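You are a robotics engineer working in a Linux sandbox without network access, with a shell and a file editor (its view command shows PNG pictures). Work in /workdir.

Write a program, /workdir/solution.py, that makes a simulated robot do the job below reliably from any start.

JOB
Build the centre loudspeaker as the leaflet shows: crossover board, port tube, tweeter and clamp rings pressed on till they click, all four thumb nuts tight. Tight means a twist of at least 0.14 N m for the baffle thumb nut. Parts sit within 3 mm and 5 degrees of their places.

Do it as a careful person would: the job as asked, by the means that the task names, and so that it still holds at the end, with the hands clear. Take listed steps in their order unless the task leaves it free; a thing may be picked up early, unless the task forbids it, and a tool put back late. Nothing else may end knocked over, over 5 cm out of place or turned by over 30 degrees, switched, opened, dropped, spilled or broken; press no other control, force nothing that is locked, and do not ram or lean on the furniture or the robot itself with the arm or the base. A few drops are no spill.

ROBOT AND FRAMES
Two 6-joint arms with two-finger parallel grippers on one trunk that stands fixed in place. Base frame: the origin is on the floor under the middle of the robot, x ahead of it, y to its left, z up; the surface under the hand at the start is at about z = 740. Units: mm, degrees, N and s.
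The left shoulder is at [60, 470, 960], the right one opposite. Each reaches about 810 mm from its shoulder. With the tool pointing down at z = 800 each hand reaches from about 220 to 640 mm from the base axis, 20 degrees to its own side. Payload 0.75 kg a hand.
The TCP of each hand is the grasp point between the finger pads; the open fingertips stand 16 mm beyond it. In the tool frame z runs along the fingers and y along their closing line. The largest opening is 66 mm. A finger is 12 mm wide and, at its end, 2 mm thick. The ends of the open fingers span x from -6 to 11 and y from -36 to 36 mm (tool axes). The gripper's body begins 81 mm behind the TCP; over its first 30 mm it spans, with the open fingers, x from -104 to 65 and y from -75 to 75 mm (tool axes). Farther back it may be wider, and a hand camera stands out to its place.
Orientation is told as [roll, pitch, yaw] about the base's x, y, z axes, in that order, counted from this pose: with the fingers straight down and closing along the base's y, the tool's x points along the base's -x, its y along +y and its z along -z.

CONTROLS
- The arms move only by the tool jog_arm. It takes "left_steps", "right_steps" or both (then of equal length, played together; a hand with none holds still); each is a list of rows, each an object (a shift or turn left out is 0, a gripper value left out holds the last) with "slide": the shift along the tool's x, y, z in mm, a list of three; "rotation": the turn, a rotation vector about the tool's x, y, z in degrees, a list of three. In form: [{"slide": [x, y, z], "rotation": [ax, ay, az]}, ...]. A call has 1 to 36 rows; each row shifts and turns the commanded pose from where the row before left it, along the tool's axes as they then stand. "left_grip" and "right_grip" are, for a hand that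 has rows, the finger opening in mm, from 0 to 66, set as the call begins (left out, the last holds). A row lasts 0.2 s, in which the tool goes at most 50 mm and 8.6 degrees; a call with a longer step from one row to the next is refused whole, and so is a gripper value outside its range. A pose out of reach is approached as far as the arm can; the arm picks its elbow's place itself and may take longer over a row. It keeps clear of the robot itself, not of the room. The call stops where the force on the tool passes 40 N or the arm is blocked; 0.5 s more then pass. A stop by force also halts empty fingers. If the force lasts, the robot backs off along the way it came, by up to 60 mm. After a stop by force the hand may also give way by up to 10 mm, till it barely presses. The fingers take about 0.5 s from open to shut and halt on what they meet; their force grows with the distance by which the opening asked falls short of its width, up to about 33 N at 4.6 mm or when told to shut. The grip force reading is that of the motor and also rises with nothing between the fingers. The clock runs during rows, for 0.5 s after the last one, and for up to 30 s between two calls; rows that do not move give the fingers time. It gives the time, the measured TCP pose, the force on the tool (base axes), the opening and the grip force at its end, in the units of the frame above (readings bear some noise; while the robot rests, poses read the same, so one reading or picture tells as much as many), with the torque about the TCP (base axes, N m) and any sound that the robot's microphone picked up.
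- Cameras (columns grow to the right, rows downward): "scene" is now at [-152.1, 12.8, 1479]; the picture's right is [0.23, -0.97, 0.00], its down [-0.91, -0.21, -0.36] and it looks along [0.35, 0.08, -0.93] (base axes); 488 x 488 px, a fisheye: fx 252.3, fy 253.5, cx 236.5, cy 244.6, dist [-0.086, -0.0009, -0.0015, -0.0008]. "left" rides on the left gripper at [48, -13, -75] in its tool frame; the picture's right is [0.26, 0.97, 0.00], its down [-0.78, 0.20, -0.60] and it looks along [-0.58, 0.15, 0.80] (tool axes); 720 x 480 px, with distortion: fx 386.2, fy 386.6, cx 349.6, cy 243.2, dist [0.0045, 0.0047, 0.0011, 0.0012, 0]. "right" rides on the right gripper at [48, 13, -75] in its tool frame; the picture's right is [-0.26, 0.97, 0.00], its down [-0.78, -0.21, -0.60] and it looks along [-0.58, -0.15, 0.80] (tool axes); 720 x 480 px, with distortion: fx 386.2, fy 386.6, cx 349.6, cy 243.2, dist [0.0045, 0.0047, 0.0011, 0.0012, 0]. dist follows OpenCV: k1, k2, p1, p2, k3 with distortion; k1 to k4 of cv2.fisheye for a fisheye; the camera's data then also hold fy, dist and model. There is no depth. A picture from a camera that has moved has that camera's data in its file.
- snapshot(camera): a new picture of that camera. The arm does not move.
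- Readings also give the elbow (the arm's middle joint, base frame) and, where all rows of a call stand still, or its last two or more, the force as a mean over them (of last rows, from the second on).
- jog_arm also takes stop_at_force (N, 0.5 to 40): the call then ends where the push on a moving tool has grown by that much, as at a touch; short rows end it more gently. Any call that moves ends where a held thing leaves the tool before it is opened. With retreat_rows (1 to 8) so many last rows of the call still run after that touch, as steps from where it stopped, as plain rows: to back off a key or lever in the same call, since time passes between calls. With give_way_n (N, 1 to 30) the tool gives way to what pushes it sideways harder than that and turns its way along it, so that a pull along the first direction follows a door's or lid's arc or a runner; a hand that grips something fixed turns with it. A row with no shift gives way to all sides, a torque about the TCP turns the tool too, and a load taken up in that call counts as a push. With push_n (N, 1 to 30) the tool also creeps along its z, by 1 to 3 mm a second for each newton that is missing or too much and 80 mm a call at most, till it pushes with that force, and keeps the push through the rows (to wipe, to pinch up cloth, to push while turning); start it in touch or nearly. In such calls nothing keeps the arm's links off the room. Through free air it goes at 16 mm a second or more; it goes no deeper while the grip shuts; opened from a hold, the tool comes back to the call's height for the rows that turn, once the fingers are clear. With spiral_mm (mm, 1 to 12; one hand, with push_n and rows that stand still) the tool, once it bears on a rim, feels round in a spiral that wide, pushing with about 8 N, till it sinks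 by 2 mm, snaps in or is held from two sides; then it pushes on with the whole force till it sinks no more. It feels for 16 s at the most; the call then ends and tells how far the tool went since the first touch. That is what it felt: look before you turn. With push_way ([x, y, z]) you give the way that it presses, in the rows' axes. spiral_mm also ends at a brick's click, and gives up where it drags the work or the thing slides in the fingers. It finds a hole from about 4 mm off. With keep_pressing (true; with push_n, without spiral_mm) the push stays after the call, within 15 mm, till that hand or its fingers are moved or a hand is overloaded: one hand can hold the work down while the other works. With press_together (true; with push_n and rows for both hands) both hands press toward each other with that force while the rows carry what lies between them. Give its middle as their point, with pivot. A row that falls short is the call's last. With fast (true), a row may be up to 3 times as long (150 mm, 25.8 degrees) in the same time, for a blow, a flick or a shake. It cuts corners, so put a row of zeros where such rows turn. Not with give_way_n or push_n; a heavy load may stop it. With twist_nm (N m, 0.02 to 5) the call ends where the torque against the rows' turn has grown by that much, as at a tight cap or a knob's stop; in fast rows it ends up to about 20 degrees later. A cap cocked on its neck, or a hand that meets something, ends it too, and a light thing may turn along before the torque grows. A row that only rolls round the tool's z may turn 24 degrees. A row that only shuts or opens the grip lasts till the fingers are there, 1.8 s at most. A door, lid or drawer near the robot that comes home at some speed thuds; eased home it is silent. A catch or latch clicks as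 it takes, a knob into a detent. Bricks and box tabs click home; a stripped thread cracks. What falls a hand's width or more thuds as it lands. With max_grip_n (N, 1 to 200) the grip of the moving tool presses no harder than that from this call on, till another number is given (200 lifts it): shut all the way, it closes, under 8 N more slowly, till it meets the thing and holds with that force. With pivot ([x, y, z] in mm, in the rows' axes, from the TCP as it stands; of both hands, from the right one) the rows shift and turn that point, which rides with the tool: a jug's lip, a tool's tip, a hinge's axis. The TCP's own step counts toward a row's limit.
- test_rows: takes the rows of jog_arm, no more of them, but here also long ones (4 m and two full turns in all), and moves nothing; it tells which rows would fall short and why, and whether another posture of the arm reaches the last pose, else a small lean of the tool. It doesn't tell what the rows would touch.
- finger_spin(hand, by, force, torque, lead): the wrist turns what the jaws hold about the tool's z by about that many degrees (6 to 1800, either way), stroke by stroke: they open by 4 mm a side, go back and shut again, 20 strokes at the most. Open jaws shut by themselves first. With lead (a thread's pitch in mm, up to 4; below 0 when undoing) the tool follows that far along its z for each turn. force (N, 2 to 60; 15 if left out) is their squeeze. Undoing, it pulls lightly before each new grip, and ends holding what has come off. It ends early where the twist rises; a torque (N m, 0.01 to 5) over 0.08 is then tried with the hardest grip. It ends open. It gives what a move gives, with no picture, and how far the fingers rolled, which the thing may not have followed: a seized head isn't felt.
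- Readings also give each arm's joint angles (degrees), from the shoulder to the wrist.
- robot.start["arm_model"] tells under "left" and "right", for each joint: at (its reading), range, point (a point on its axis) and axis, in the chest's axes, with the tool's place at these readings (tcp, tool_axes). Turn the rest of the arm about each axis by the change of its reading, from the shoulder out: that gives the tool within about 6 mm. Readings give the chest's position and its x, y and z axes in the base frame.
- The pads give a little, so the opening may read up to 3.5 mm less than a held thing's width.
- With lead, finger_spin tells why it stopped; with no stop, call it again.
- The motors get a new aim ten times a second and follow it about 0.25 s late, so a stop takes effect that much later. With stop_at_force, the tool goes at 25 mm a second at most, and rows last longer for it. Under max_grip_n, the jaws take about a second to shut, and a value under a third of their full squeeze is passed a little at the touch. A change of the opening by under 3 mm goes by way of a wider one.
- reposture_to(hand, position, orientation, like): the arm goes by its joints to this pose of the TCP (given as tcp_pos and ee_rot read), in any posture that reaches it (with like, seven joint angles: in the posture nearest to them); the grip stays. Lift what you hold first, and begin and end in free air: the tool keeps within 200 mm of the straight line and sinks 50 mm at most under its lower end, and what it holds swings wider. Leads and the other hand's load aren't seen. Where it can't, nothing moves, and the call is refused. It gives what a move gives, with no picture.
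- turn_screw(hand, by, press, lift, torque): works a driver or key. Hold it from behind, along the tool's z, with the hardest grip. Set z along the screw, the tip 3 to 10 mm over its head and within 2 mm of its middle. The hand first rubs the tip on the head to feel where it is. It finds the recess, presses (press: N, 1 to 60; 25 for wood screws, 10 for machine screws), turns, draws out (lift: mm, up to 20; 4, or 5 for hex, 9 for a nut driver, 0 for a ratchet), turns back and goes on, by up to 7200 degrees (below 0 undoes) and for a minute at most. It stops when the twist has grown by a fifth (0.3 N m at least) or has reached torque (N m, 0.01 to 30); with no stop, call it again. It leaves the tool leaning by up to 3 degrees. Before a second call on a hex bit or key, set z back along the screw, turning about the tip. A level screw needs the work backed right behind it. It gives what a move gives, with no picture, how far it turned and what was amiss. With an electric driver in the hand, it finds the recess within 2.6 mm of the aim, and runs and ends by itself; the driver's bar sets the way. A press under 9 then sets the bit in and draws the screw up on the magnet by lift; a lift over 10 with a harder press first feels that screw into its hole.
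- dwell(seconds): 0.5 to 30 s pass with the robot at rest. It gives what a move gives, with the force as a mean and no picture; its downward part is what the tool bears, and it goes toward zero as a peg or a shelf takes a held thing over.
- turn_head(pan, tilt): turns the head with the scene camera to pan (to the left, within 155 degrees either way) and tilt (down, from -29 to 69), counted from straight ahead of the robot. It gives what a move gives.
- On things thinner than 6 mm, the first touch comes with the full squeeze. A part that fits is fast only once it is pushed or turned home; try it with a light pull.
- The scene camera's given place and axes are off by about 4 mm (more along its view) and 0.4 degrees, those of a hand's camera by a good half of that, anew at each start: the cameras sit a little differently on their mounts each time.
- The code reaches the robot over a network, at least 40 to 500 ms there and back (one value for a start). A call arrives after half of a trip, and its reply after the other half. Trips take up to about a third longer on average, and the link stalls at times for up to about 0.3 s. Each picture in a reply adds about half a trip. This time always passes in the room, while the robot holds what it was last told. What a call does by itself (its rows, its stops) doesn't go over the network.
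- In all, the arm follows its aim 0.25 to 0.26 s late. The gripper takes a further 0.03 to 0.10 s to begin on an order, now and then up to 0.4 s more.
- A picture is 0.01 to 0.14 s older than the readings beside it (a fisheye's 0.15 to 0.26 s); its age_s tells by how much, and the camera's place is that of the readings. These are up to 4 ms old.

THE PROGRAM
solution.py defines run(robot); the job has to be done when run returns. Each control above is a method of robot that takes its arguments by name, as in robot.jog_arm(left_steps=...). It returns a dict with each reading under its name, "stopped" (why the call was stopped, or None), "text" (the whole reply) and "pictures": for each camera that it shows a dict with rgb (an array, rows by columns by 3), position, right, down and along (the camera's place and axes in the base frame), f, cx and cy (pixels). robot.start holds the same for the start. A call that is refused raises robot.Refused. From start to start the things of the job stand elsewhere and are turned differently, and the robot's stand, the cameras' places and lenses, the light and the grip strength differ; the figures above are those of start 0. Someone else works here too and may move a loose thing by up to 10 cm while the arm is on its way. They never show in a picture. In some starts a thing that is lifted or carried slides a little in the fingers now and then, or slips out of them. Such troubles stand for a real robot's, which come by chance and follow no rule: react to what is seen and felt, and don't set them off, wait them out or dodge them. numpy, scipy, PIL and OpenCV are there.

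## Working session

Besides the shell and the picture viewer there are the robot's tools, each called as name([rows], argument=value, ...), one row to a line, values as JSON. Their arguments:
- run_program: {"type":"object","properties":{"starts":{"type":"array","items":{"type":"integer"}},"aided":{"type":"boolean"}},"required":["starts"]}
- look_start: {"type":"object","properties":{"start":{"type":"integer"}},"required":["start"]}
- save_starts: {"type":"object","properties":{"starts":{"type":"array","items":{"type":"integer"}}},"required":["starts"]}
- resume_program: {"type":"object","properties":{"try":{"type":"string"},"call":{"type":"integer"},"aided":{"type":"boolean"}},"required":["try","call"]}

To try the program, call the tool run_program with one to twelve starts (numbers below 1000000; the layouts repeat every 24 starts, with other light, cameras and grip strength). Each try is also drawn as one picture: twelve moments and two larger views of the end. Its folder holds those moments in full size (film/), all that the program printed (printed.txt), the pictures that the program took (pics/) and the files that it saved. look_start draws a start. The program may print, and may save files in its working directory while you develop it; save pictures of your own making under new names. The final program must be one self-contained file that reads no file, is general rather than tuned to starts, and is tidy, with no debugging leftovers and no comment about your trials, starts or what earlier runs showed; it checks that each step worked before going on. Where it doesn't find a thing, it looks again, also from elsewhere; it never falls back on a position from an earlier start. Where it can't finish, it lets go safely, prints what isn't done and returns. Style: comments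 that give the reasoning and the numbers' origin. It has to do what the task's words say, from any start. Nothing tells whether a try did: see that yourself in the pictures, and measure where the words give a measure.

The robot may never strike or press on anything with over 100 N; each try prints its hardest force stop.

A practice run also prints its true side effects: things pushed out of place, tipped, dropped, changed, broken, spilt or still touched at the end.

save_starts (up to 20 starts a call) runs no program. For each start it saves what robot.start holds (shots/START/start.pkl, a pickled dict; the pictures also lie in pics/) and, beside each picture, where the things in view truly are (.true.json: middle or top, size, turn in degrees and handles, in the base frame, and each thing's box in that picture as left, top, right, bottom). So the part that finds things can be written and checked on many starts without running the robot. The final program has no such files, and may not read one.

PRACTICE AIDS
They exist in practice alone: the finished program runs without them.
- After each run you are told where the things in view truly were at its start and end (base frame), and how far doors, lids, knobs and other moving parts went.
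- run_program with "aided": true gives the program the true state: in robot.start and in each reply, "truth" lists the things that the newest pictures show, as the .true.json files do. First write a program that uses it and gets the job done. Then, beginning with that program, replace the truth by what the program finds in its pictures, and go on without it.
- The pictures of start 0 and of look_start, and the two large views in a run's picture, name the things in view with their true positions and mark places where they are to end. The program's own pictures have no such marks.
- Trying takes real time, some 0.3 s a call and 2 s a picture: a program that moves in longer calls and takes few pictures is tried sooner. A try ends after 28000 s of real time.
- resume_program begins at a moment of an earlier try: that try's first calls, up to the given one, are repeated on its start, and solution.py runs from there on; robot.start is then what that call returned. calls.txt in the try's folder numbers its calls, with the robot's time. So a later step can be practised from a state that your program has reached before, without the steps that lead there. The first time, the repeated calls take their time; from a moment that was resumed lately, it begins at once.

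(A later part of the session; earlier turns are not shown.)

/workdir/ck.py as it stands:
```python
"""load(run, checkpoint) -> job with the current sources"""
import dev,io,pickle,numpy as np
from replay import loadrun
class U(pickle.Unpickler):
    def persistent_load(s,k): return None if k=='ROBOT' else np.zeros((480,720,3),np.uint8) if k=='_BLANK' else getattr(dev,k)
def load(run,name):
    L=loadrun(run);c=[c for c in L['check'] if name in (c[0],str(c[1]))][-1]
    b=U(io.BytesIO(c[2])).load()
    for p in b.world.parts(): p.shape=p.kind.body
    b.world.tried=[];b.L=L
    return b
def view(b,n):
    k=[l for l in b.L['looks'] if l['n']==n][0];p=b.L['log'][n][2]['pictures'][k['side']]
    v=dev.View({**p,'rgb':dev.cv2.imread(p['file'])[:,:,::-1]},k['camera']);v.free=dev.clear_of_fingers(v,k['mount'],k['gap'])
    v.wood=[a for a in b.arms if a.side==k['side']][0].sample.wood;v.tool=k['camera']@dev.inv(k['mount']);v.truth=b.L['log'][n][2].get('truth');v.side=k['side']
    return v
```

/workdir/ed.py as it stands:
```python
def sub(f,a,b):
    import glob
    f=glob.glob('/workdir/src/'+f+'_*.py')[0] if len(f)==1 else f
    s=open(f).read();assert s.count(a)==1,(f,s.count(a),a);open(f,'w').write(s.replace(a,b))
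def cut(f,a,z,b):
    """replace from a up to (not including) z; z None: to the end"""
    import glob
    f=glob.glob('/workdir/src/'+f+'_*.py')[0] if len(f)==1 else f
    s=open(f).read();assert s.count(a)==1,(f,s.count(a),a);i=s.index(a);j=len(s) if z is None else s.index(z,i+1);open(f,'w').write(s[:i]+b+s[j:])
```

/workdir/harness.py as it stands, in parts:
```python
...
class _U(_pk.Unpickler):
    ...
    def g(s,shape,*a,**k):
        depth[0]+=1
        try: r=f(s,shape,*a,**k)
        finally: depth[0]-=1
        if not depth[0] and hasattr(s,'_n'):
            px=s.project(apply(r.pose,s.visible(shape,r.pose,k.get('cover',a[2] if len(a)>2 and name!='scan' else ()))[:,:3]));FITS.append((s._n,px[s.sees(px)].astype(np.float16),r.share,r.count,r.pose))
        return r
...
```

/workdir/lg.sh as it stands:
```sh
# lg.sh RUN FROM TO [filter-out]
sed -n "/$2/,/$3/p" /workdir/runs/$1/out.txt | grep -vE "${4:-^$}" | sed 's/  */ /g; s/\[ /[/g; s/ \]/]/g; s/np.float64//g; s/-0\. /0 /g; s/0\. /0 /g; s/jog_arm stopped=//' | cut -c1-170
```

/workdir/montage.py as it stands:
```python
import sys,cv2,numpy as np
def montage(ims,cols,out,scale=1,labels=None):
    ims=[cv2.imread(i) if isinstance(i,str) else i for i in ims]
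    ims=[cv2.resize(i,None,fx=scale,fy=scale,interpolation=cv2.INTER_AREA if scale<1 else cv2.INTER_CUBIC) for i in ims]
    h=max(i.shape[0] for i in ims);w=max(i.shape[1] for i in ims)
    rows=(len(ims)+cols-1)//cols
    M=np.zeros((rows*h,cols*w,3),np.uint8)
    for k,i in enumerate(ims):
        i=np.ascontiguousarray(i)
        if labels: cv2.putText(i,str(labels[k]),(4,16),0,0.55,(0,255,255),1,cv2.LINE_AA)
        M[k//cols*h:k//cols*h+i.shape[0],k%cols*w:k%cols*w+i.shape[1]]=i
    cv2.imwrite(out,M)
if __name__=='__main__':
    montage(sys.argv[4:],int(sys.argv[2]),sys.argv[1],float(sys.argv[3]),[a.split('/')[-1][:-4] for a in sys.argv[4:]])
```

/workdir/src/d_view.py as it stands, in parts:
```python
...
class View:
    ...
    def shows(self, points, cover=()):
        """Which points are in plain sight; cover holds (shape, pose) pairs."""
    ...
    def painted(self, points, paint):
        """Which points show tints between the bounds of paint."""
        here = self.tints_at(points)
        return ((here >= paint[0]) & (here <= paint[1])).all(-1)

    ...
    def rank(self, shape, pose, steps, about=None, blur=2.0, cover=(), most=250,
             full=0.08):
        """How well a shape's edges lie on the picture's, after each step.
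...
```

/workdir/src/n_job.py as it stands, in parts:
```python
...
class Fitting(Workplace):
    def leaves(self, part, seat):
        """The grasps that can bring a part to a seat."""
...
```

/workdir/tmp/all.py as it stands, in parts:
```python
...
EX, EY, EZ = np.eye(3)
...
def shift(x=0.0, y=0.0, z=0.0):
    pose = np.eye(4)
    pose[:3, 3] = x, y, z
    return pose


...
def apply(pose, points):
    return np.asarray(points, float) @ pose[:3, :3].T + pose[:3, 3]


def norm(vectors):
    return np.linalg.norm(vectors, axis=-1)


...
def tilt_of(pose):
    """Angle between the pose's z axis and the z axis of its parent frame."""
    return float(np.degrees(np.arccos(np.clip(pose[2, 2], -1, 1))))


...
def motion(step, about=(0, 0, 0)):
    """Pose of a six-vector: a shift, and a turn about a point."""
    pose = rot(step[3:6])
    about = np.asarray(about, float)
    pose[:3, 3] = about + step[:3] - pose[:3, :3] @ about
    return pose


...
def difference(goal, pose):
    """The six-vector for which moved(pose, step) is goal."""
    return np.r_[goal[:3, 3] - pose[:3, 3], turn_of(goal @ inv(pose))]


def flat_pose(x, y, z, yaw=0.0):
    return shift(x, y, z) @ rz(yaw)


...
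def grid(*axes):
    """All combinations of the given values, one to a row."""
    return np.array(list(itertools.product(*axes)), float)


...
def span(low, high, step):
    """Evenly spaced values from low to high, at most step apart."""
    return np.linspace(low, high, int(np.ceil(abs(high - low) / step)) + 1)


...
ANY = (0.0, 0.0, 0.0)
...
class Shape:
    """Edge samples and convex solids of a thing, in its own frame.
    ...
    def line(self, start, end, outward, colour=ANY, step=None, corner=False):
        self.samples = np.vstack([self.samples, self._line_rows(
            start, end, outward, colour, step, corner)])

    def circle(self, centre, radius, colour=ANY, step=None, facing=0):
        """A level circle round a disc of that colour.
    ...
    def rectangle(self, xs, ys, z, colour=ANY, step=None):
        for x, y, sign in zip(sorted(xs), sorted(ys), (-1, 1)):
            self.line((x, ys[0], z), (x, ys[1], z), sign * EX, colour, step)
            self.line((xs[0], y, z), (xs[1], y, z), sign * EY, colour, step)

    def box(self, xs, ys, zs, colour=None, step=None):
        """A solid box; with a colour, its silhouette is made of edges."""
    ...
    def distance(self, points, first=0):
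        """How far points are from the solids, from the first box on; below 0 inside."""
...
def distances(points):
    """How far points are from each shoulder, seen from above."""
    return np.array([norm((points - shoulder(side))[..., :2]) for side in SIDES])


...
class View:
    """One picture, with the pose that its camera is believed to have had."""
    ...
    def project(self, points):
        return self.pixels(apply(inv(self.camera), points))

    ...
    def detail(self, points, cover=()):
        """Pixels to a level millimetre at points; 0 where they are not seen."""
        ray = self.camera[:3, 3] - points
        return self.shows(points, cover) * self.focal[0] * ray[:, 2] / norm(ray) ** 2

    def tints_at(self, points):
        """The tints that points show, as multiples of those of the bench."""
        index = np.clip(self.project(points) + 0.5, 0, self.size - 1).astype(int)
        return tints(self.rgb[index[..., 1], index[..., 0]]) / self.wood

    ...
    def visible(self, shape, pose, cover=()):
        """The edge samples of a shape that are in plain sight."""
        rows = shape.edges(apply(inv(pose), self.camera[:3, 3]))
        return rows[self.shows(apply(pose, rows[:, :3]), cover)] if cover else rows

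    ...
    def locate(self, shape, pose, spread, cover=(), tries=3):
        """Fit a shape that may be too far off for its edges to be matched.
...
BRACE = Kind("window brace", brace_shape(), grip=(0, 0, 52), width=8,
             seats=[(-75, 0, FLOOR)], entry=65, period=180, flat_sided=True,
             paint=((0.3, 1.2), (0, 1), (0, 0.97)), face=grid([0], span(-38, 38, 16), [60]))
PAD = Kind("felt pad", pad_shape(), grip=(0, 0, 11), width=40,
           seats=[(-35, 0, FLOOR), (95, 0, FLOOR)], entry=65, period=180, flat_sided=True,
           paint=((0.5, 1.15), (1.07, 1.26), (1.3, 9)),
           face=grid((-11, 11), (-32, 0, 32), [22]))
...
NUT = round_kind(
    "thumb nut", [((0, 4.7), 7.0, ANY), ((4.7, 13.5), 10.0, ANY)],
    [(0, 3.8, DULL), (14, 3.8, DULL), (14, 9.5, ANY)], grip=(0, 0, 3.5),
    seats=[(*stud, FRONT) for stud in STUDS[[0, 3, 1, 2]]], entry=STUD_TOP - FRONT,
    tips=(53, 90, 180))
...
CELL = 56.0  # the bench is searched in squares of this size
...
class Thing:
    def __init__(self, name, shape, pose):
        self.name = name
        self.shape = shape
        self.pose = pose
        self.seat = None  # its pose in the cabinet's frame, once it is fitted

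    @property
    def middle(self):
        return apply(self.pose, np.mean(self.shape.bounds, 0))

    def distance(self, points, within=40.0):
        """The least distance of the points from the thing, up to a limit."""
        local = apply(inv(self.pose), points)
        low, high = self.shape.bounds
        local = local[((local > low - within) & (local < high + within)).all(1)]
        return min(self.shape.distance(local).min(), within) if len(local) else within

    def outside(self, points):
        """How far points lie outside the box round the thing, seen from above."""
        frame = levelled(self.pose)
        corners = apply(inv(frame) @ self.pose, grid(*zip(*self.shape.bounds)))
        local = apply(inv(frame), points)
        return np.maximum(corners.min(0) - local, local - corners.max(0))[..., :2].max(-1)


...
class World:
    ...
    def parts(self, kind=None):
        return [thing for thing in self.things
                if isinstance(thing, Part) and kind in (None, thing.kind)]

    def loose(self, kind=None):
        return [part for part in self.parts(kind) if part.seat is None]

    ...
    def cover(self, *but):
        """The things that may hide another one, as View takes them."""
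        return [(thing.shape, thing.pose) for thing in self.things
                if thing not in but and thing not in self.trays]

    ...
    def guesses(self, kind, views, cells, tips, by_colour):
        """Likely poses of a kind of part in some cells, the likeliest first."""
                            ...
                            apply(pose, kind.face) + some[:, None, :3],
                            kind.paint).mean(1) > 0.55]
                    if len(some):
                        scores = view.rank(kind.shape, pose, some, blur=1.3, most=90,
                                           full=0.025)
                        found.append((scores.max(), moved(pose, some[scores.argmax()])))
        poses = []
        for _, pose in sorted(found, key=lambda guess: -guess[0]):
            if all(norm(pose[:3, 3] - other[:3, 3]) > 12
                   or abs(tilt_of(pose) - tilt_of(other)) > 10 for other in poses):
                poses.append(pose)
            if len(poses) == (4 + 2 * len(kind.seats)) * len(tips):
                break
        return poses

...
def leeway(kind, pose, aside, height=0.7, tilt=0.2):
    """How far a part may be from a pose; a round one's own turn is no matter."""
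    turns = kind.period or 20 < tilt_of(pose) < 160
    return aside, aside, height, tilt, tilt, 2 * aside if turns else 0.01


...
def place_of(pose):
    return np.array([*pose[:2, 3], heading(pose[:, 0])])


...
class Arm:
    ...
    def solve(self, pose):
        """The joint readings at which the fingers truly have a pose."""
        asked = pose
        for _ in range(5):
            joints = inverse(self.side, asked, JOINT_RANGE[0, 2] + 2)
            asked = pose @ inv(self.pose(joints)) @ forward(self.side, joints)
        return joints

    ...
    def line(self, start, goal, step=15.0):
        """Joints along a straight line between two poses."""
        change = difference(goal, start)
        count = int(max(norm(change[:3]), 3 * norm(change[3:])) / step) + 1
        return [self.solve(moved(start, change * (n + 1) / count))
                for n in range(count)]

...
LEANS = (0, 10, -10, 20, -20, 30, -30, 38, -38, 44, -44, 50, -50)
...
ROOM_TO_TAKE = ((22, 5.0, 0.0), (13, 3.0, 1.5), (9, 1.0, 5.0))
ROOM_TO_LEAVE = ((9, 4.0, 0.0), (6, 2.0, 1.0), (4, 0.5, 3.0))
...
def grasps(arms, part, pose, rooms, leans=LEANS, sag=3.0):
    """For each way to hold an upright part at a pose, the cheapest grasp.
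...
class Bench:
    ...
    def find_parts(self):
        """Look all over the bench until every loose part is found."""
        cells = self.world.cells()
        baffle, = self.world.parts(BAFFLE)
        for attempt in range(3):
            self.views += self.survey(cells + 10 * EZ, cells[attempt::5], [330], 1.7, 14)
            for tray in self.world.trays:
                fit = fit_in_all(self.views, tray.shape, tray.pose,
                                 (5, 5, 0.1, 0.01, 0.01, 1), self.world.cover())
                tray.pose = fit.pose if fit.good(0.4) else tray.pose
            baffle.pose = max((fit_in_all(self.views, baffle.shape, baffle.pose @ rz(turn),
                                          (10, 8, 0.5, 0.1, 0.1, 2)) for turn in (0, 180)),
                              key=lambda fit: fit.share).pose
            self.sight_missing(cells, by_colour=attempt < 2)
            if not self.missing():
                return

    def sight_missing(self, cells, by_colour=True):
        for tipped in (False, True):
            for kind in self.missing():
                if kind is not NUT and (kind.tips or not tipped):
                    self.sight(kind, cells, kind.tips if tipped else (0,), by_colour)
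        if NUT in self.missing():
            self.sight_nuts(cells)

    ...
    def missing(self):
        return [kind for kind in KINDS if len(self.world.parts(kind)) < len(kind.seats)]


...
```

```bash
cd /workdir && cat > t57.py <<'E'
from dev import *
import ck,re,glob,sys
D=[]
for d in sorted(glob.glob('runs/02[345]_*')):
    t=open(d+'/out.txt').read()
    if 'STEP window' not in t: continue
    b=t.split('STEP window')[1].split('STEP ')[0].split('  hold')[0]
    job=ck.load(d[5:],'board1');p=job.world.parts(BRACE)[0]
    T=[x for x in job.L['log'][0][2]['truth'] if 'brace' in x['name']][0]
    for n in sorted({int(x) for x in re.findall(r'watch .* (\d+)\n',b)}):
        v=ck.view(job,n);v.rgb=v.rgb.astype(np.uint8);D.append((d[5:],n,v,p.pose,job.world.cover(p)))
pickle.dump([(a,n,v.__dict__,p) for a,n,v,p,c in D],open('tmp/braces.pkl','wb'));print(len(D))
E
OMP_NUM_THREADS=1 python3 t57.py; cat > t58.py <<'E'
from dev import *
import sys
from montage import montage
D=pickle.load(open('tmp/braces.pkl','rb'))
def shp(colour,top=True):
    shape = Shape(2.5)
    if top: shape.rectangle((-4, 4), (-42, 42), 64, ANY, 8)
    for sign in (-1, 1):
        post, bar = sign * 26.4, 32 + sign * 16.5
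        shape.box((-4, 4), (post, sign * 45.5), (3.5, 60.5))
        shape.box((-4, 4), (-42, 42), (bar, 32 + sign * 32))
        shape.line((sign*4,-42,64),(sign*4,42,64),(sign,0,1),colour,1.5,corner=True)
        shape.line((-4,sign*45.5,60.5),(4,sign*45.5,60.5),(0,sign,1),colour,1,corner=True)
        for x in (-4, 4):
            shape.line((x, sign * 45.5, 8), (x, sign * 45.5, 60.5), (np.sign(x), sign, 0), colour, corner=True)
            shape.line((x, post, 15.5), (x, post, 48.5), (np.sign(x),-sign,0),colour,corner=True)
            shape.line((x, -post, bar), (x, post, bar), (np.sign(x),0,-sign),colour,corner=True)
    return shape
S={'old':BRACE.shape,'blue':shp((-0.2,0,1)),'blue-notop':shp((-0.2,0,1),False),'b2':shp((-0.5,0,1.2))}
def one(i):
    a,n,d,p=D[i];v=View.__new__(View);v.__dict__=dict(d);v.rgb=v.rgb.astype(np.float32);rng=np.random.default_rng(i);R={}
    for k,s in S.items():
        rng=np.random.default_rng(i)
        R[k]=[v.locate(s,q,leeway(BRACE,q,4)) for q in [shift(*rng.normal(0,3,2))@p for _ in range(5)]]
    ref=max(R['blue']+R['b2'],key=lambda f:f.share)
    im=v.rgb[...,::-1].astype(np.uint8).copy()
    for q in v.project(apply(ref.pose,v.visible(S['blue'],ref.pose)[:,:3])): cv2.circle(im,tuple(q.astype(int).tolist()),1,(255,255,0),-1)
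    return {k:[(norm((f.pose-ref.pose)[:2,3]),f.share) for f in F] for k,F in R.items()},im[:330,270:450]
from multiprocessing import Pool
O=Pool(2).map(one,range(len(D)))
for k in S:
    A=np.array([o[0][k] for o in O]).reshape(-1,2);g=A[:,0]<2.5
    print(k,g.mean().round(2),'good',np.percentile(A[g,1],[0,5,50]).round(2),'bad',np.sort(A[~g,1])[-6:].round(2))
ims=[o[1] for o in O][:56];cv2.imwrite('tmp/m.png',cv2.resize(cv2.vconcat([cv2.hconcat(ims[i:i+14]) for i in range(0,len(ims)-13,14)]),None,fx=.6,fy=.6,interpolation=cv2.INTER_AREA))
E
OMP_NUM_THREADS=1 python3 t58.py
```

```text
56
old 0.9 good [0.58 0.64 0.87] bad [0.77 0.79 0.84 0.84 0.84 0.84]
blue 0.95 good [0.3  0.45 0.74] bad [0.55 0.55 0.64 0.65 0.82 0.83]
blue-notop 0.95 good [0.32 0.42 0.71] bad [0.5  0.5  0.67 0.67 0.81 0.82]
b2 0.95 good [0.3  0.5  0.74] bad [0.53 0.54 0.54 0.54 0.64 0.83]
```

View /workdir/tmp/m.png

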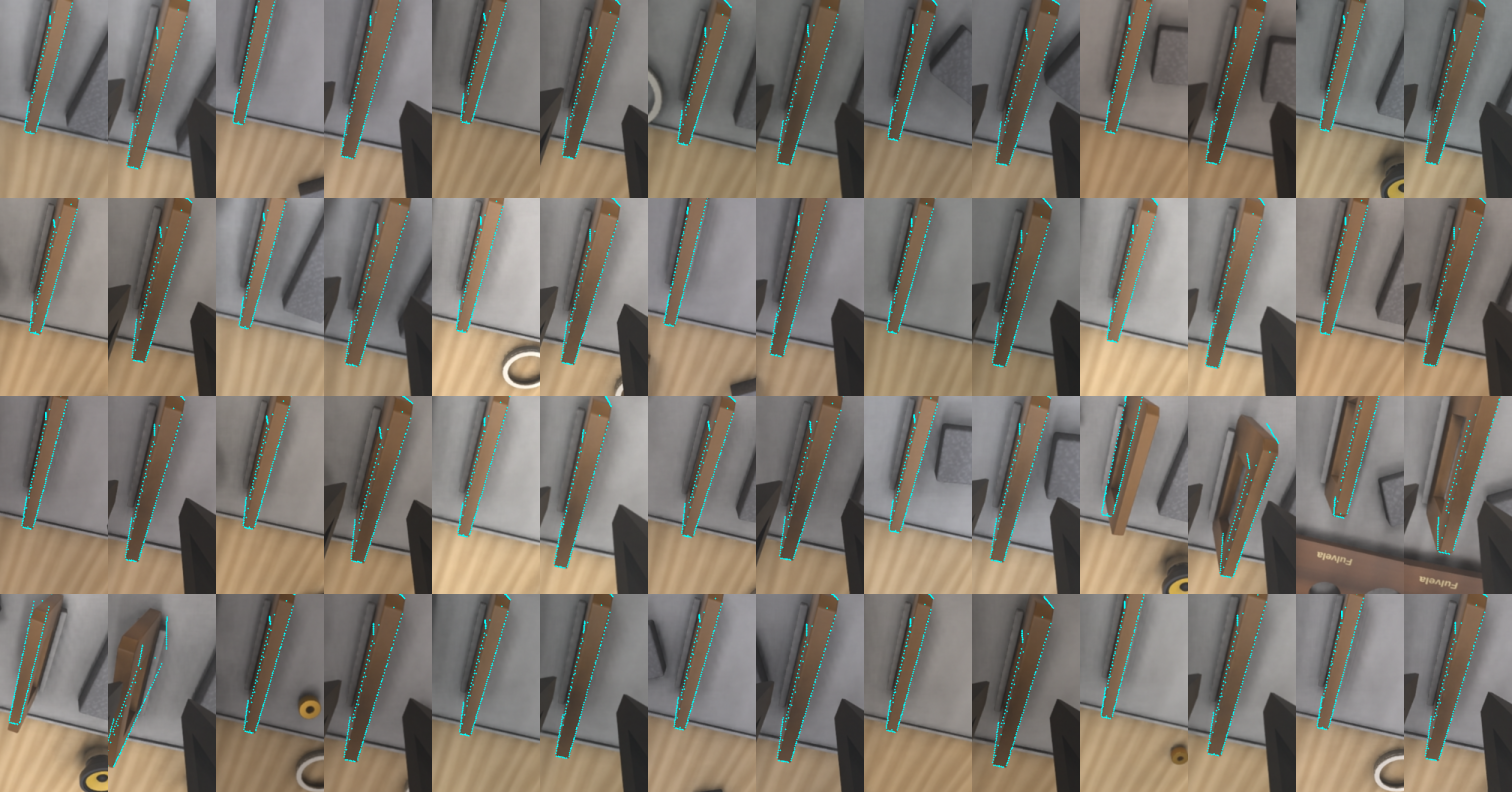

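```bash
cd /workdir && cat > t59.py <<'E'
from dev import *
import ck
job=ck.load('025_start30','board1');L=job.L
last=None
for n,l in enumerate(L['log'][:270]):
    for t in l[2].get('truth') or []:
        if 'brace' in t['name'] and (t['centre'],t['tilt'])!=last: last=t['centre'],t['tilt'];print(n,last)
print([(p.name,p.middle.round()) for p in job.world.parts() if p.middle[1]>250])
import re;print(re.findall(r'\n  ((?:baffle|felt pad|window brace) +\[.*)',open('runs/025_start30/out.txt').read()))
for n in (236,239,247,250,258):
    v=ck.view(job,n);P=flat_pose(509,334,746,1)
    for sp in ((8,8,.4,.2,.2,3),(8,8,5,2,2,3)):
        f=v.locate(BRACE.shape,P,sp,tries=8);print(n,round(f.share,2),difference(f.pose,P).round(1),end=' | ')
    f=v.locate(job.world.trays[1].shape,flat_pose(476,399,740,1),(8,8,5,1,1,2),tries=8);print(round(f.share,2),f.count,difference(f.pose,flat_pose(476,399,740,1)).round(1))
print(job.calibration.errors['left'].round(1))
E
OMP_NUM_THREADS=1 python3 t59.py; cat src/g_calibration.py
```

```text
0 ([509.0, 334.0, 778.0], 0)
207 ([510.0, 334.0, 778.0], 2)
208 ([511.0, 334.0, 778.0], 4)
209 ([513.0, 333.0, 778.0], 8)
210 ([514.0, 333.0, 778.0], 10)
211 ([514.0, 334.0, 778.0], 10)
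240 ([514.0, 335.0, 779.0], 10)
241 ([516.0, 334.0, 778.0], 14)
242 ([505.0, 334.0, 778.0], 10)
252 ([506.0, 333.0, 778.0], 8)
253 ([507.0, 332.0, 778.0], 7)
256 ([505.0, 332.0, 778.0], 10)
266 ([508.0, 332.0, 778.0], 1)
267 ([507.0, 334.0, 812.0], 1)
269 ([351.0, -4.0, 883.0], 0)
[('baffle', array([467., 483., 762.])), ('window brace', array([504., 344., 778.])), ('felt pad', array([570., 349., 757.])), ('felt pad', array([417., 358., 757.]))]
["baffle           [467. 483. 762.] tilt 0 ('err', array([-8.1,  9.3,  0.4]), 0, 0.8)", "window brace     [504. 344. 778.] tilt 0 ('err', array([-5.4, 10.4, -0.3]), 0, 0.6)", "felt pad         [356. 197. 751.] tilt 0 ('err', array([-3.9,  7.7, -0.2]), 0, 0.4)", "felt pad         [417. 358. 757.] tilt 0 ('err', array([-6.3,  8.6, -0.2]), 0, 0.9)"]
236 0.79 [-7.1 18.6  0.1  0.  -0.4  1. ] | 236 0.92 [12.5  6.4 -6.8  1.1 -6.   0.7] | 0.94 32 [-3.7  6.5 -2.5 -0.   0.   0.7]
239 0.4 [ 4.7  8.7 -0.1 -0.  -0.1  0.7] | 239 0.68 [ 5.6  4.5 -8.7 -2.6  1.1  0.2] | 0.88 23 [-2.6  5.7 -2.6  0.   0.   0.7]
247 0.78 [ 4.1 -7.8 -0.   0.  -0.4  0.6] | 247 0.87 [-3.5  1.7 -8.1 -0.1 -1.   0.7] | 0.95 53 [-6.8 16.6  2.   0.2 -0.   0.6]
250 0.7 [-2.8 -7.6  0.1 -0.   0.2  1.2] | 250 0.93 [ -3.4 -14.7  -4.6   0.5   1.2   0.7] | 0.91 31 [-5.7  5.9  1.5  0.   0.2  0.6]
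258 0.84 [-15.1  12.7   0.1  -0.   -0.    0.6] | 258 0.8 [-16.5  -1.8   3.2   0.3   1.6   0.6] | 0.92 34 [-3.2  5.9 -2.7  0.   0.   0.7]
[[-1.3 -0.6  0.3  0.4  0.1 -0.6]
 [ 0.1 -0.2  0.   0.  -0.  -0. ]
 [ 0.  -0.2 -0.4 -0.  -0.2 -0. ]
 [-0.3 -0.1 -0.1 -0.  -0.   4.4]
 [-0.3  0.1 -0.1 -0.1  2.2 -0. ]
 [-0.   0.1 -0.3  0.   0.   0.4]
 [ 1.8  0.3 -4.8  0.   0.2  0.1]]
# ----------------------------------------------------------------------------
# Calibration: where the hands truly are, learnt from pictures of the cabinet.
# ----------------------------------------------------------------------------

# How far each joint, and last the camera, may sit from where it is said to:
# standard deviations of a shift and a turn. The joints' zeros account for the
# 2 to 6 degrees that the task names, the rest for its "some millimetres".
LINK_SPREAD = np.array([[3.5, 3.5, 1.0, 0.25, 0.30, 0.90],
                        [0.3, 0.4, 0.3, 0.06, 0.25, 0.05],
                        [0.4, 0.4, 0.7, 0.05, 0.30, 0.05],
                        [0.4, 0.4, 0.5, 0.05, 0.05, 2.70],
                        [0.3, 0.3, 0.5, 0.05, 1.30, 0.05],
                        [0.4, 0.3, 0.5, 0.08, 0.05, 1.90],
                        [1.7, 1.7, 1.7, 0.17, 0.17, 0.17]])
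# What this model leaves unexplained in any one picture: flex, and readings.
SIGHTING_SPREAD = np.array([0.15, 0.15, 0.15, 0.05, 0.05, 0.05])


class Calibration:
    """Least-squares estimate of both arms' errors and of landmarks' places.

    A landmark is a thing that lies level and still at a known height.
    """

    def __init__(self, mounts):
        self.mounts = mounts
        self.errors = {side: np.zeros_like(LINK_SPREAD) for side in SIDES}
        self.landmarks = []
        self.sightings = []
        self.doubt = np.diag(np.tile(LINK_SPREAD.ravel(), 2) ** 2)

    def frames(self, side, joints):
        *frames, tool = links(side, joints, self.errors[side])
        return frames + [tool @ self.mounts[side] @ motion(self.errors[side][6])]

    def camera(self, side, joints):
        return self.frames(side, joints)[-1]

    def slopes(self, side, joints, point):
        """How the errors move something at a point that rides on the camera."""
        own = np.hstack([lever(point - frame[:3, 3]) @ both_axes(frame)
                         for frame in self.frames(side, joints)])
        return np.hstack([own * (other == side) for other in SIDES])

    def spread(self, side, joints, point):
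        """Covariance of where a thing at a point will seem to be."""
        slopes = self.slopes(side, joints, point)
        return slopes @ self.doubt[:slopes.shape[1], :slopes.shape[1]] @ slopes.T

    def new_landmark(self, pose):
        self.landmarks.append(pose)
        return len(self.landmarks) - 1

    def add(self, landmark, view, fit):
        doubt = np.linalg.inv(fit.sureness + 1e-4 * np.eye(6))
        sureness = np.linalg.inv(doubt + np.diag(SIGHTING_SPREAD ** 2))
        self.sightings.append((landmark, view.side, view.joints,
                               inv(view.camera) @ fit.pose, sureness))
        for leeway in (1e6, 1e6, 400.0, 100.0, 100.0):
            self.improve(leeway)

    def improve(self, leeway):
        """One Gauss-Newton step; sightings that miss by more count for less."""
        size = 2 * LINK_SPREAD.size
        errors = np.r_[np.ravel(list(self.errors.values())),
                       np.zeros(3 * len(self.landmarks))]
        matrix = np.diag(np.r_[np.tile(LINK_SPREAD.ravel(), 2),
                               np.full(len(errors) - size, 30.0)] ** -2)
        pull = -matrix @ errors
        for landmark, side, joints, seen, sureness in self.sightings:
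            pose = self.camera(side, joints) @ seen
            miss = difference(self.landmarks[landmark], pose)
            slopes = np.zeros((6, len(errors)))
            slopes[:, :size] = self.slopes(side, joints, pose[:3, 3])
            slopes[[0, 1, 5], size + 3 * landmark + np.arange(3)] = -1
            weight = sureness / (1 + miss @ sureness @ miss / leeway)
            matrix += slopes.T @ weight @ slopes
            pull += slopes.T @ weight @ miss
        self.doubt = np.linalg.inv(matrix)
        step = self.doubt @ pull
        for side, change in zip(SIDES, step[:size].reshape(2, -1, 6)):
            self.errors[side] += change
        self.landmarks = [moved(pose, (x, y, 0, 0, 0, yaw)) for pose, (x, y, yaw)
                          in zip(self.landmarks, step[size:].reshape(-1, 3))]
```

```bash
cd /workdir && sh lg.sh 025_start30 "checkpoint find_parts" "STEP window" "watch|hold|cab|recheck|err" | cut -c1-110 | tail -14; python3 - <<'E'
import pickle
L=pickle.load(open('/workdir/runs/025_start30/log.pkl','rb'))['log']
for n in range(204,213):
    r=L[n][2];print(n,L[n][0],r.get('left_tcp_pos'),r.get('left_ee_rot'),r.get('left_elbow'),r.get('left_joint angles'))
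E
sed -n 1,50p src/c_kinematics.py
```

```text
carry thumb nut [411. 74. 747.] 0 -> [410 -130 746.] 0 133
 pick thumb nut right lean 30 gap 42.0 miss [-0.1 -0.5 0.5] 143
== checkpoint draw_near call 190 real 623
STEP crossover board 190
carry crossover board [641. 137. 751.] 0 -> [520 169. 740.] 0 190
 pick crossover board left lean 30 gap 49.5 miss [0.3 -0.5 1.] 200
 pick crossover board left lean 0 gap 49.5 miss [0.4 -0.3 1.1] 220
 over 4 [-0.3 -0.2 6.9 0.1 -0.1 0.1]
 lower -1.5 [-1. -0.4 0.4 0 0.1 -0.1] [2. -2. 6.] 230
 [231] None heard=snap
 seen 0.86 159 [0.1 -0.3 -0.5 -0.2 0.1 -0.1] 234
 TRUE board [([30.0, -0.6, 25.0], [14.0, 36.0], 0, 1)]
== checkpoint board1 call 234 real 677
STEP window brace 234
204 jog_arm [552.4, 170.5, 903.4] [-25.5, 15.3, 39.9] [267.8, 380.6, 1162.2] [23.2, 37.0, 0.0, 69.8, 28.5, 59.0, 54.7]
205 jog_arm [536.3, 176.4, 798.0] [-0.3, 33.4, 94.2] [293.1, 375.7, 1135.6] [21.5, 44.6, 0.0, 79.2, 41.6, 48.1, 89.4]
206 snapshot None None None None
207 jog_arm [537.5, 177.1, 784.7] [-0.4, 33.2, 94.4] [302.7, 374.6, 1122.9] [21.5, 46.2, 0.0, 79.1, 42.2, 47.0, 88.5]
208 jog_arm [540.2, 176.6, 785.0] [-1.3, 33.4, 94.0] [302.7, 374.6, 1122.9] [21.5, 46.2, 0.0, 79.0, 42.5, 46.3, 88.0]
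209 jog_arm [544.8, 176.0, 786.0] [-2.6, 34.0, 93.1] [302.5, 376.5, 1123.7] [21.3, 46.4, 0.0, 78.6, 43.2, 45.8, 86.7]
210 jog_arm [546.7, 176.1, 785.9] [-3.3, 34.0, 92.8] [302.5, 376.5, 1123.7] [21.3, 46.5, 0.0, 78.6, 43.3, 45.3, 86.3]
211 jog_arm [545.2, 191.4, 806.8] [-2.8, 33.9, 93.3] [296.9, 386.3, 1140.2] [19.7, 43.1, 0.0, 80.6, 42.3, 47.3, 86.8]
212 jog_arm [528.9, 164.2, 828.0] [-1.8, 4.9, 62.4] [285.4, 333.9, 1112.4] [31.4, 48.8, 0.0, 57.9, 5.1, 71.3, 92.2]
# ----------------------------------------------------------------------------
# The arm's joints. The link lengths are those of robot.start["arm_model"].
# ----------------------------------------------------------------------------

SIDES = {"left": 1, "right": -1}
UPPER_ARM = float(np.hypot(300.0, 59.5))
ELBOW_KINK = float(np.degrees(np.arctan2(59.5, 300.0)))
FOREARM = 300.0
HAND = 199.8
DOWN = np.diag([-1.0, 1.0, -1.0, 1.0])  # the tool at roll, pitch and yaw 0


def shoulder(side):
    return np.array([60.0, 470.0 * SIDES[side], 960.0])


def distances(points):
    """How far points are from each shoulder, seen from above."""
    return np.array([norm((points - shoulder(side))[..., :2]) for side in SIDES])


def joint_axes(side):
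    roll = -SIDES[side] * EZ
    return np.array([roll, EY, EY, roll, EY, roll])


def links(side, joints, errors=None):
    """The frames of the six joints and the tool; errors displace the joints."""
    offsets = (shoulder(side), (0, 0, 0), (59.5, 0, 300.0), (0, 0, 0),
               (0, 0, FOREARM), (0, 0, 0))
    frames, frame = [], np.eye(4)
    for n, axis in enumerate(joint_axes(side)):
        frame = frame @ shift(*offsets[n])
        if errors is not None:
            frame = frame @ motion(errors[n])
        frames.append(frame)
        frame = frame @ rot(axis * joints[n])
    return frames + [frame @ shift(z=HAND)]


def forward(side, joints):
    return links(side, joints)[-1]


def inverse(side, pose, elbow=ELBOW_KINK):
    """The joints for a tool pose, or as near it as the least elbow angle allows."""
    wrist = pose[:3, 3] - HAND * pose[:3, 2] - shoulder(side)
    bend = np.arccos(np.clip((wrist @ wrist - UPPER_ARM ** 2 - FOREARM ** 2)
                             / (2 * UPPER_ARM * FOREARM),
                             -1, np.cos(np.radians(elbow - ELBOW_KINK))))
```

```bash
cd /workdir && cat > t60.py <<'E'
from dev import *
import ck
job=ck.load('025_start35','brace1')
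print(place_of(job.cabinet.pose).round(),[(p.name,p.middle.round()) for p in job.world.loose(PAD)])
for seat in PAD.seats:
    p=job.world.loose(PAD)[0];L=job.leaves(p,seat)
    print(distances(apply(job.cabinet.pose,seat[:3,3])).round(),{k:(round(g.cost,1),g.gap,g.arm.solve(g.tool).round()) for k,g in L.items()})
for p in job.world.loose(PAD): print({k:round(g.cost,1) for k,g in grasps(job.arms,p,p.pose,ROOM_TO_TAKE,LEANS[:7]).items()})
seat=PAD.seats[0]
for slant in (10, -10, 13, -13, 16, -16, 19, -19):
    pose = job.cabinet.pose @ seat @ motion(np.r_[-2 * np.sign(slant), 0, abs(slant) / 3, 0, slant, 0], 3.3 * EZ)
    print(slant,{k:round(g.cost,1) for k,g in grasps(job.arms,p,pose,ROOM_TO_LEAVE,LEANS[:7]).items()})
E
OMP_NUM_THREADS=1 python3 t60.py | sed 's/np.float64//g;s/array//g'
```

```text
[418. 127. -31.] [('felt pad', ([411., 373., 757.])), ('felt pad', ([496.,  73., 760.]))]
[462. 698.] {('left', 0, 90): ((3.4), 44, ([ 43.,  43.,  81.,   2.,  67., -78.])), ('left', 10, 90): ((4.8), 44, ([ 47.,  44.,  78.,  -8.,  71., -71.]))}
[589. 703.] {('left', 0, 90): ((10.1), 49, ([ 42.,  53.,  59.,  -3.,  58., -78.])), ('left', 10, 90): ((12.5), 46, ([39., 53., 61., 10., 56., 93.])), ('left', 20, 90): ((13.8), 46, ([36., 53., 63., 23., 56., 82.]))}
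{('left', 0, 90): (0.3), ('left', 10, 90): (1.8), ('left', -10, 90): (3.2), ('left', 20, 90): (3.2), ('left', 30, 90): (4.6), ('left', -20, 90): (6.1), ('left', -30, 90): (8.7)}
{}
10 {('left', 0, 90): (3.4), ('left', 10, 90): (4.8)}
-10 {}
13 {('left', 0, 90): (1.5), ('left', 10, 90): (2.9), ('left', -10, 90): (4.0), ('left', 20, 90): (4.5), ('left', 30, 90): (7.9)}
-13 {}
16 {('left', 0, 90): (0.7), ('left', 10, 90): (2.2), ('left', -10, 90): (3.1), ('left', 20, 90): (4.5), ('left', 30, 90): (5.9)}
-16 {('left', 10, 90): (2.0)}
19 {('left', 0, 90): (1.0), ('left', 10, 90): (2.5), ('left', -10, 90): (3.3), ('left', 20, 90): (3.7), ('left', 30, 90): (6.0)}
-19 {}
```

```bash
cd /workdir && sh lg.sh 025_start35 "checkpoint calib" "checkpoint draw" "close nut" | cut -c1-140 | head -24; cat > t61.py <<'E'
from dev import *
import ck
from montage import montage
job=ck.load('025_start35','find_parts');N=[c[1] for c in job.L['check'] if c[0]=='find_parts'][0]
V=[(l['n'],ck.view(job,l['n'])) for l in job.L['looks'] if l['n']<=N];ims=[]
for P in (job.world.loose(PAD)[1].pose,flat_pose(337,367,746,4)):
    R=sorted(V,key=lambda nv:-nv[1].detail(apply(P,PAD.face),job.world.cover(*job.world.parts(PAD))).mean())[:3]
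    for n,v in R:
        f=v.locate(PAD.shape,P,leeway(PAD,P,2.5),job.world.cover(*job.world.parts(PAD)));print(n,v.side,round(f.share,2),f.count,np.median(v.tints_at(apply(f.pose,PAD.face)),0).round(2),v.wood.round(2))
        im=v.rgb[...,::-1].astype(np.uint8).copy()
        for q in v.project(apply(f.pose,v.visible(PAD.shape,f.pose)[:,:3])): cv2.circle(im,tuple(q.astype(int).tolist()),1,(255,255,0),-1)
        ims.append(im)
montage(ims,3,'tmp/m.png',.55,['']*6)
E
OMP_NUM_THREADS=1 python3 t61.py
```

```text
== checkpoint calibrate call 38 real 123
 close felt pad [493. -170 757.] 0.48 [(0.43, 0), (0.41, 0), (0.4, 0)] 72
 close felt pad [496. -139. 756.] 0.45 [(0.37, 0), (0.36, 0), (0.36, 0)] 76
 close felt pad [507. -185. 757.] 0.44 [(0.37, 0), (0.32, 1), (0.28, 0)] 80
 close felt pad [520 -118. 757.] 0.44 [(0.54, 0), (0.49, 0), (0.39, 0)] 84
 close woofer [639. -219. 761.] 0.64 [(0.83, 0)] 88
 close felt pad [777. 293. 751.] 0.65 [(0.19, 0), (0.14, 0), (0.13, 0)] 138
 close felt pad [544. 353. 757.] 0.46 [(0.49, 0), (0.45, 0), (0.44, 0)] 142
== checkpoint find_parts call 171 real 667
 baffle [436. 515. 763.] tilt 0 ('err', array([2.5, 0.3, 1.1]), 0, 0.4)
 crossover board [552. 390 757.] tilt 0 ('err', array([1.2, -0.4, 0.1]), 0, 0.2)
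 window brace [478. 378. 778.] tilt 0 ('err', array([2.1, 0.1, -0.1]), 0, 0.2)
 tweeter [343. -166. 759.] tilt 0 ('err', array([1.8, -1.3, 0.8]), 0, 0)
 port tube [562. -380 767.] tilt 0 ('err', array([0 , -4.8, -0.1]), 0, 0)
 woofer [503. -153. 767.] tilt 0 ('err', array([0.7, -0.6, -0.4]), 0, 0)
 woofer [638. -216. 760.] tilt 0 ('err', array([0 , -0.5, -0.9]), 0, 0)
 clamp ring [416. -113. 752.] tilt 0 ('err', array([0.9, -0.7, 0.]), 0, 0)
 clamp ring [416. -201. 752.] tilt 0 ('err', array([0.8, -0.7, 0.1]), 0, 0)
 thumb nut [566. -26. 747.] tilt 0 ('err', array([0.4, -0.6, -0.2]), 0, 0)
 thumb nut [307. -26. 747.] tilt 0 ('err', array([0.5, 0.4, -0.2]), 0, 0)
 thumb nut [366. -381. 747.] tilt 0 ('err', array([0.8, -0.9, -0.2]), 0, 0)
 thumb nut [357. -291. 753.] tilt 0 ('err', array([0.4, 0 , -0.3]), 0, 0)
 felt pad [411. 373. 757.] tilt 0 ('err', array([1.9, -0.1, 0.3]), 0, 0.3)
 felt pad [496. 73. 760.] tilt 0 ('err', array([87.2, -299.9, 3.1]), 0, -34.9)
17 left 1.0 92 [0.83 1.   1.  ] [131.33   0.83   0.62]
34 right 0.83 68 [0.84 0.98 0.97] [135.67   0.85   0.66]
13 left 0.75 65 [0.81 0.99 0.99] [131.33   0.83   0.62]
61 left 0.76 91 [0.78 1.16 1.54] [131.33   0.83   0.62]
154 left 1.0 93 [0.85 1.17 1.56] [131.33   0.83   0.62]
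128 left 0.99 121 [0.84 1.17 1.54] [131.33   0.83   0.62]
```

View /workdir/tmp/m.png

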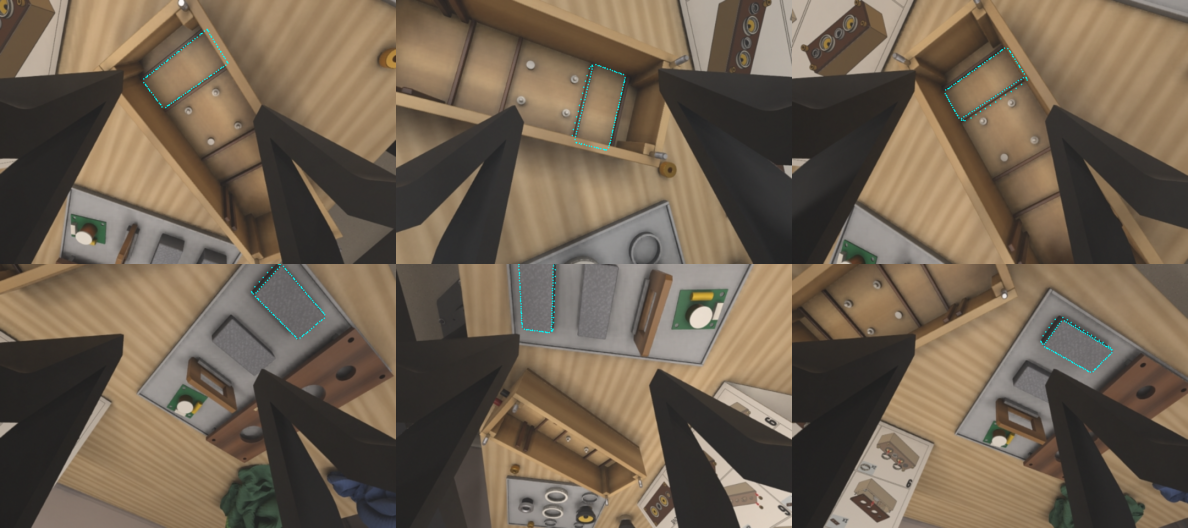

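```bash
cd /workdir && sed -n '/def rank/,/def search/p' src/d_view.py; cat > t62.py <<'E'
from dev import *
import ck
job=ck.load('025_start35','find_parts');W=job.world
W.things=[t for t in W.things if not(isinstance(t,Part) and t.kind is PAD)]
P=flat_pose(337,367,746,4)
for N in (70,135):
    V=[ck.view(job,l['n']) for l in job.L['looks'] if l['n']<=N];t0=time.time()
    G=W.guesses(PAD,V,W.cells(),(0,),True);print([g[:2,3].round().tolist() for g in G],time.time()-t0)
    cells=W.cells();cell=cells[norm(cells-P[:3,3]).argmin()]
    corners=cell+grid(*[(-CELL*.8,0,CELL*.8)]*2,[22]);D=np.array([v.detail(corners,W.cover()) for v in V]);d=D.mean(1)*(D>0).mean(1)**2
    for n in np.argsort(-d)[:4]:
        v=V[n];f=v.locate(PAD.shape,P,leeway(PAD,P,2.5));print(job.L['looks'][n]['n'],d[n].round(2),v.shows(P[:3,3][None]+15*EZ,W.cover()),v.painted(apply(P,PAD.face),PAD.paint).mean(),round(f.share,2),v.rank(PAD.shape,f.pose,np.zeros((1,6)),blur=1.3,most=90,full=.025),[v.rank(PAD.shape,flat_pose(337,367,746,a),grid(span(-9,9,3),span(-9,9,3),*[[0]]*4),blur=1.3,most=90,full=.025).max().round(2) for a in (0,10)])
    for g in G[::7]: print([ (v.rank(PAD.shape,g,np.zeros((1,6)),blur=1.3,most=90,full=.025)[0]).round(2) for v in V if v.shows(g[:3,3][None])[0]][:12])
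E
OMP_NUM_THREADS=1 python3 t62.py | sed 's/np.float[0-9]*//g'
```

```text
    def rank(self, shape, pose, steps, about=None, blur=2.0, cover=(), most=250,
             full=0.08):
        """How well a shape's edges lie on the picture's, after each step.

        Up to most samples are tried; a contrast of full counts fully.
        """
        rows = self.visible(shape, pose, cover)
        rows = rows[::len(rows) // most + 1]
        if not len(rows):
            return np.zeros(len(steps))
        normal = self.outline(rows, pose)[1].astype(np.float32) * SLOPE_UNIT
        about = pose[:3, 3] if about is None else about
        arms = apply(pose, rows[:, :3]) - about
        scores = []
        for some in np.array_split(steps, len(steps) // 500 + 1):
            turns = Rotation.from_rotvec(some[:, 3:], degrees=True).as_matrix()
            pixels = self.project(arms @ turns.transpose(0, 2, 1)
                                  + about + some[:, None, :3])
            seen = self.sees(pixels)
            index = np.clip(pixels + 0.5, 0, self.size - 1).astype(int)
            slope = self.slopes(blur).take(index[..., 1] * self.size[0] + index[..., 0], 0)
            slope = slope[..., :3] * normal[:, :1] + slope[..., 3:] * normal[:, 1:]
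            strength = np.clip(response(slope, rows[:, 9:12]) / full, -0.3, 1)
            # A few samples that happen to lie on edges are no evidence.
            scores.append((strength * seen).sum(1)
                          / (seen.sum(1) + 0.15 * len(rows)))
        return np.concatenate(scores)

    def search(self, shape, pose, steps, about=None, blur=2.0, cover=()):
[[510.0, -181.0], [412.0, 371.0], [492.0, -107.0], [539.0, -151.0], [536.0, 427.0], [486.0, -136.0], [454.0, 371.0], [489.0, -169.0]] 9.894538402557373
61 0.77 [ True] 1.0 0.76 [0.71] [(0.68), (0.67)]
67 0.67 [ True] 1.0 0.91 [0.78] [(0.77), (0.71)]
19 0.6 [ True] 1.0 0.99 [0.81] [(0.74), (0.64)]
21 0.52 [ True] 1.0 0.99 [0.84] [(0.76), (0.67)]
[(0.71), (0.64), (0.61), (0.7), (0.69), (0.78), (0.82), (0.59), (0.74), (0.58), (0.74), (0.39)]
[(0.62), (0.44), (0.75), (0.75), (0.63), (0.45), (0.43), (0.66), (0.71), (0.64), (0.56), (0.48)]
[[542.0, 353.0], [412.0, 371.0], [486.0, -139.0], [489.0, -169.0], [407.0, -104.0], [775.0, 291.0], [539.0, 368.0], [489.0, 379.0]] 10.373878240585327
61 0.77 [ True] 1.0 0.76 [0.71] [(0.68), (0.67)]
134 0.7 [ True] 1.0 0.78 [0.82] [(0.69), (0.71)]
67 0.67 [ True] 1.0 0.91 [0.78] [(0.77), (0.71)]
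19 0.6 [ True] 1.0 0.99 [0.81] [(0.74), (0.64)]
[(0.42), (0.58), (0.29), (0.62), (0.38), (0.57), (0.47), (0.43), (0.37), (0.42), (0.43), (0.63)]
[(0.71), (0.59), (0.45), (0.58), (0.7), (0.49), (0.53), (0.53), (0.55), (0.57), (0.48), (0.71)]
```

```bash
cd /workdir && cat > e6.py <<'E'
from ed import *
sub('h','''    @property
    def upright(self):''','''    def distance(self, points, within=40.0):
        """As for any thing, less a berth round a tall part that could topple."""
        berth = max(self.kind.top - 30, 0) / 4 * (self.seat is None)
        return super().distance(points, within + berth) - berth

    @property
    def upright(self):''')
sub('h','''            if all(norm(pose[:3, 3] - other[:3, 3]) > 12
                   or abs(tilt_of(pose) - tilt_of(other)) > 10 for other in poses):
                poses.append(pose)
            if len(poses) == (4 + 2 * len(kind.seats)) * len(tips):''','''            if all(norm(pose[:3, 3] - other[:3, 3]) > 12
                   or abs(tilt_of(pose) - tilt_of(other)) > 10 for other in poses):
                core = apply(pose, kind.face * (0.7, 0.7, 0.5))
                if all(part.distance(core) > 0 for part in self.parts()):
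                    poses.append(pose)
            if len(poses) == 8 * (len(kind.seats) + len(tips)):''')
sub('k','''            for kind in self.missing():
                if kind is not NUT and''','''            # The grey pads stand out least, so all that could pass for one comes first.
            for kind in sorted(self.missing(), key=lambda kind: kind is PAD):
                if kind is not NUT and''')
sub('k','''        cells = self.world.cells()
        baffle,''','''        cells = self.world.cells()
        # Without their colour, the bays inside the cabinet would pass for pads.
        outside = cells[self.cabinet.outside(cells) > 0]
        baffle,''')
sub('k','''self.sight_missing(cells, by_colour=attempt < 2)''','''self.sight_missing(cells if attempt < 2 else outside, by_colour=attempt < 2)''')
E
python3 e6.py; cat > t63.py <<'E'
from dev import *
import ck,glob
def go(d):
    job=ck.load(d[5:],'find_parts');W=job.world;N0=[c[1] for c in job.L['check'] if c[0]=='calibrate'][0]+32
    T=[t['centre'] for t in job.L['log'][0][2]['truth'] if 'pad' in t['name']]
    W.things=[t for t in W.things if not(isinstance(t,Part) and t.kind in(PAD,NUT))]
    V=[ck.view(job,l['n']) for l in job.L['looks'] if l['n']<=N0]
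    G=W.guesses(PAD,V,W.cells(),(0,),True)
    return d[9:],[next((i for i,g in enumerate(G) if norm(g[:2,3]-t[:2])<16),None) for t in T]
from multiprocessing import Pool
print(Pool(2).map(go,sorted(glob.glob('runs/02[45]*'))))
E
OMP_NUM_THREADS=1 python3 t63.py
```

```text
[('start0', [1, 0]), ('start1', [1, 0]), ('start12', [0, 1]), ('start13', [1, 0]), ('start14', [0, 1]), ('start3', [1, 0]), ('start5', [1, 0]), ('start8', [0, 1]), ('start14', [2, 0]), ('start26', [0, 1]), ('start28', [0, 1]), ('start30', [0, 1]), ('start31', [11, 0]), ('start33', [1, 0]), ('start34', [1, 0]), ('start35', [5, 0]), ('start39', [0, 1]), ('start43', [1, 0])]
```

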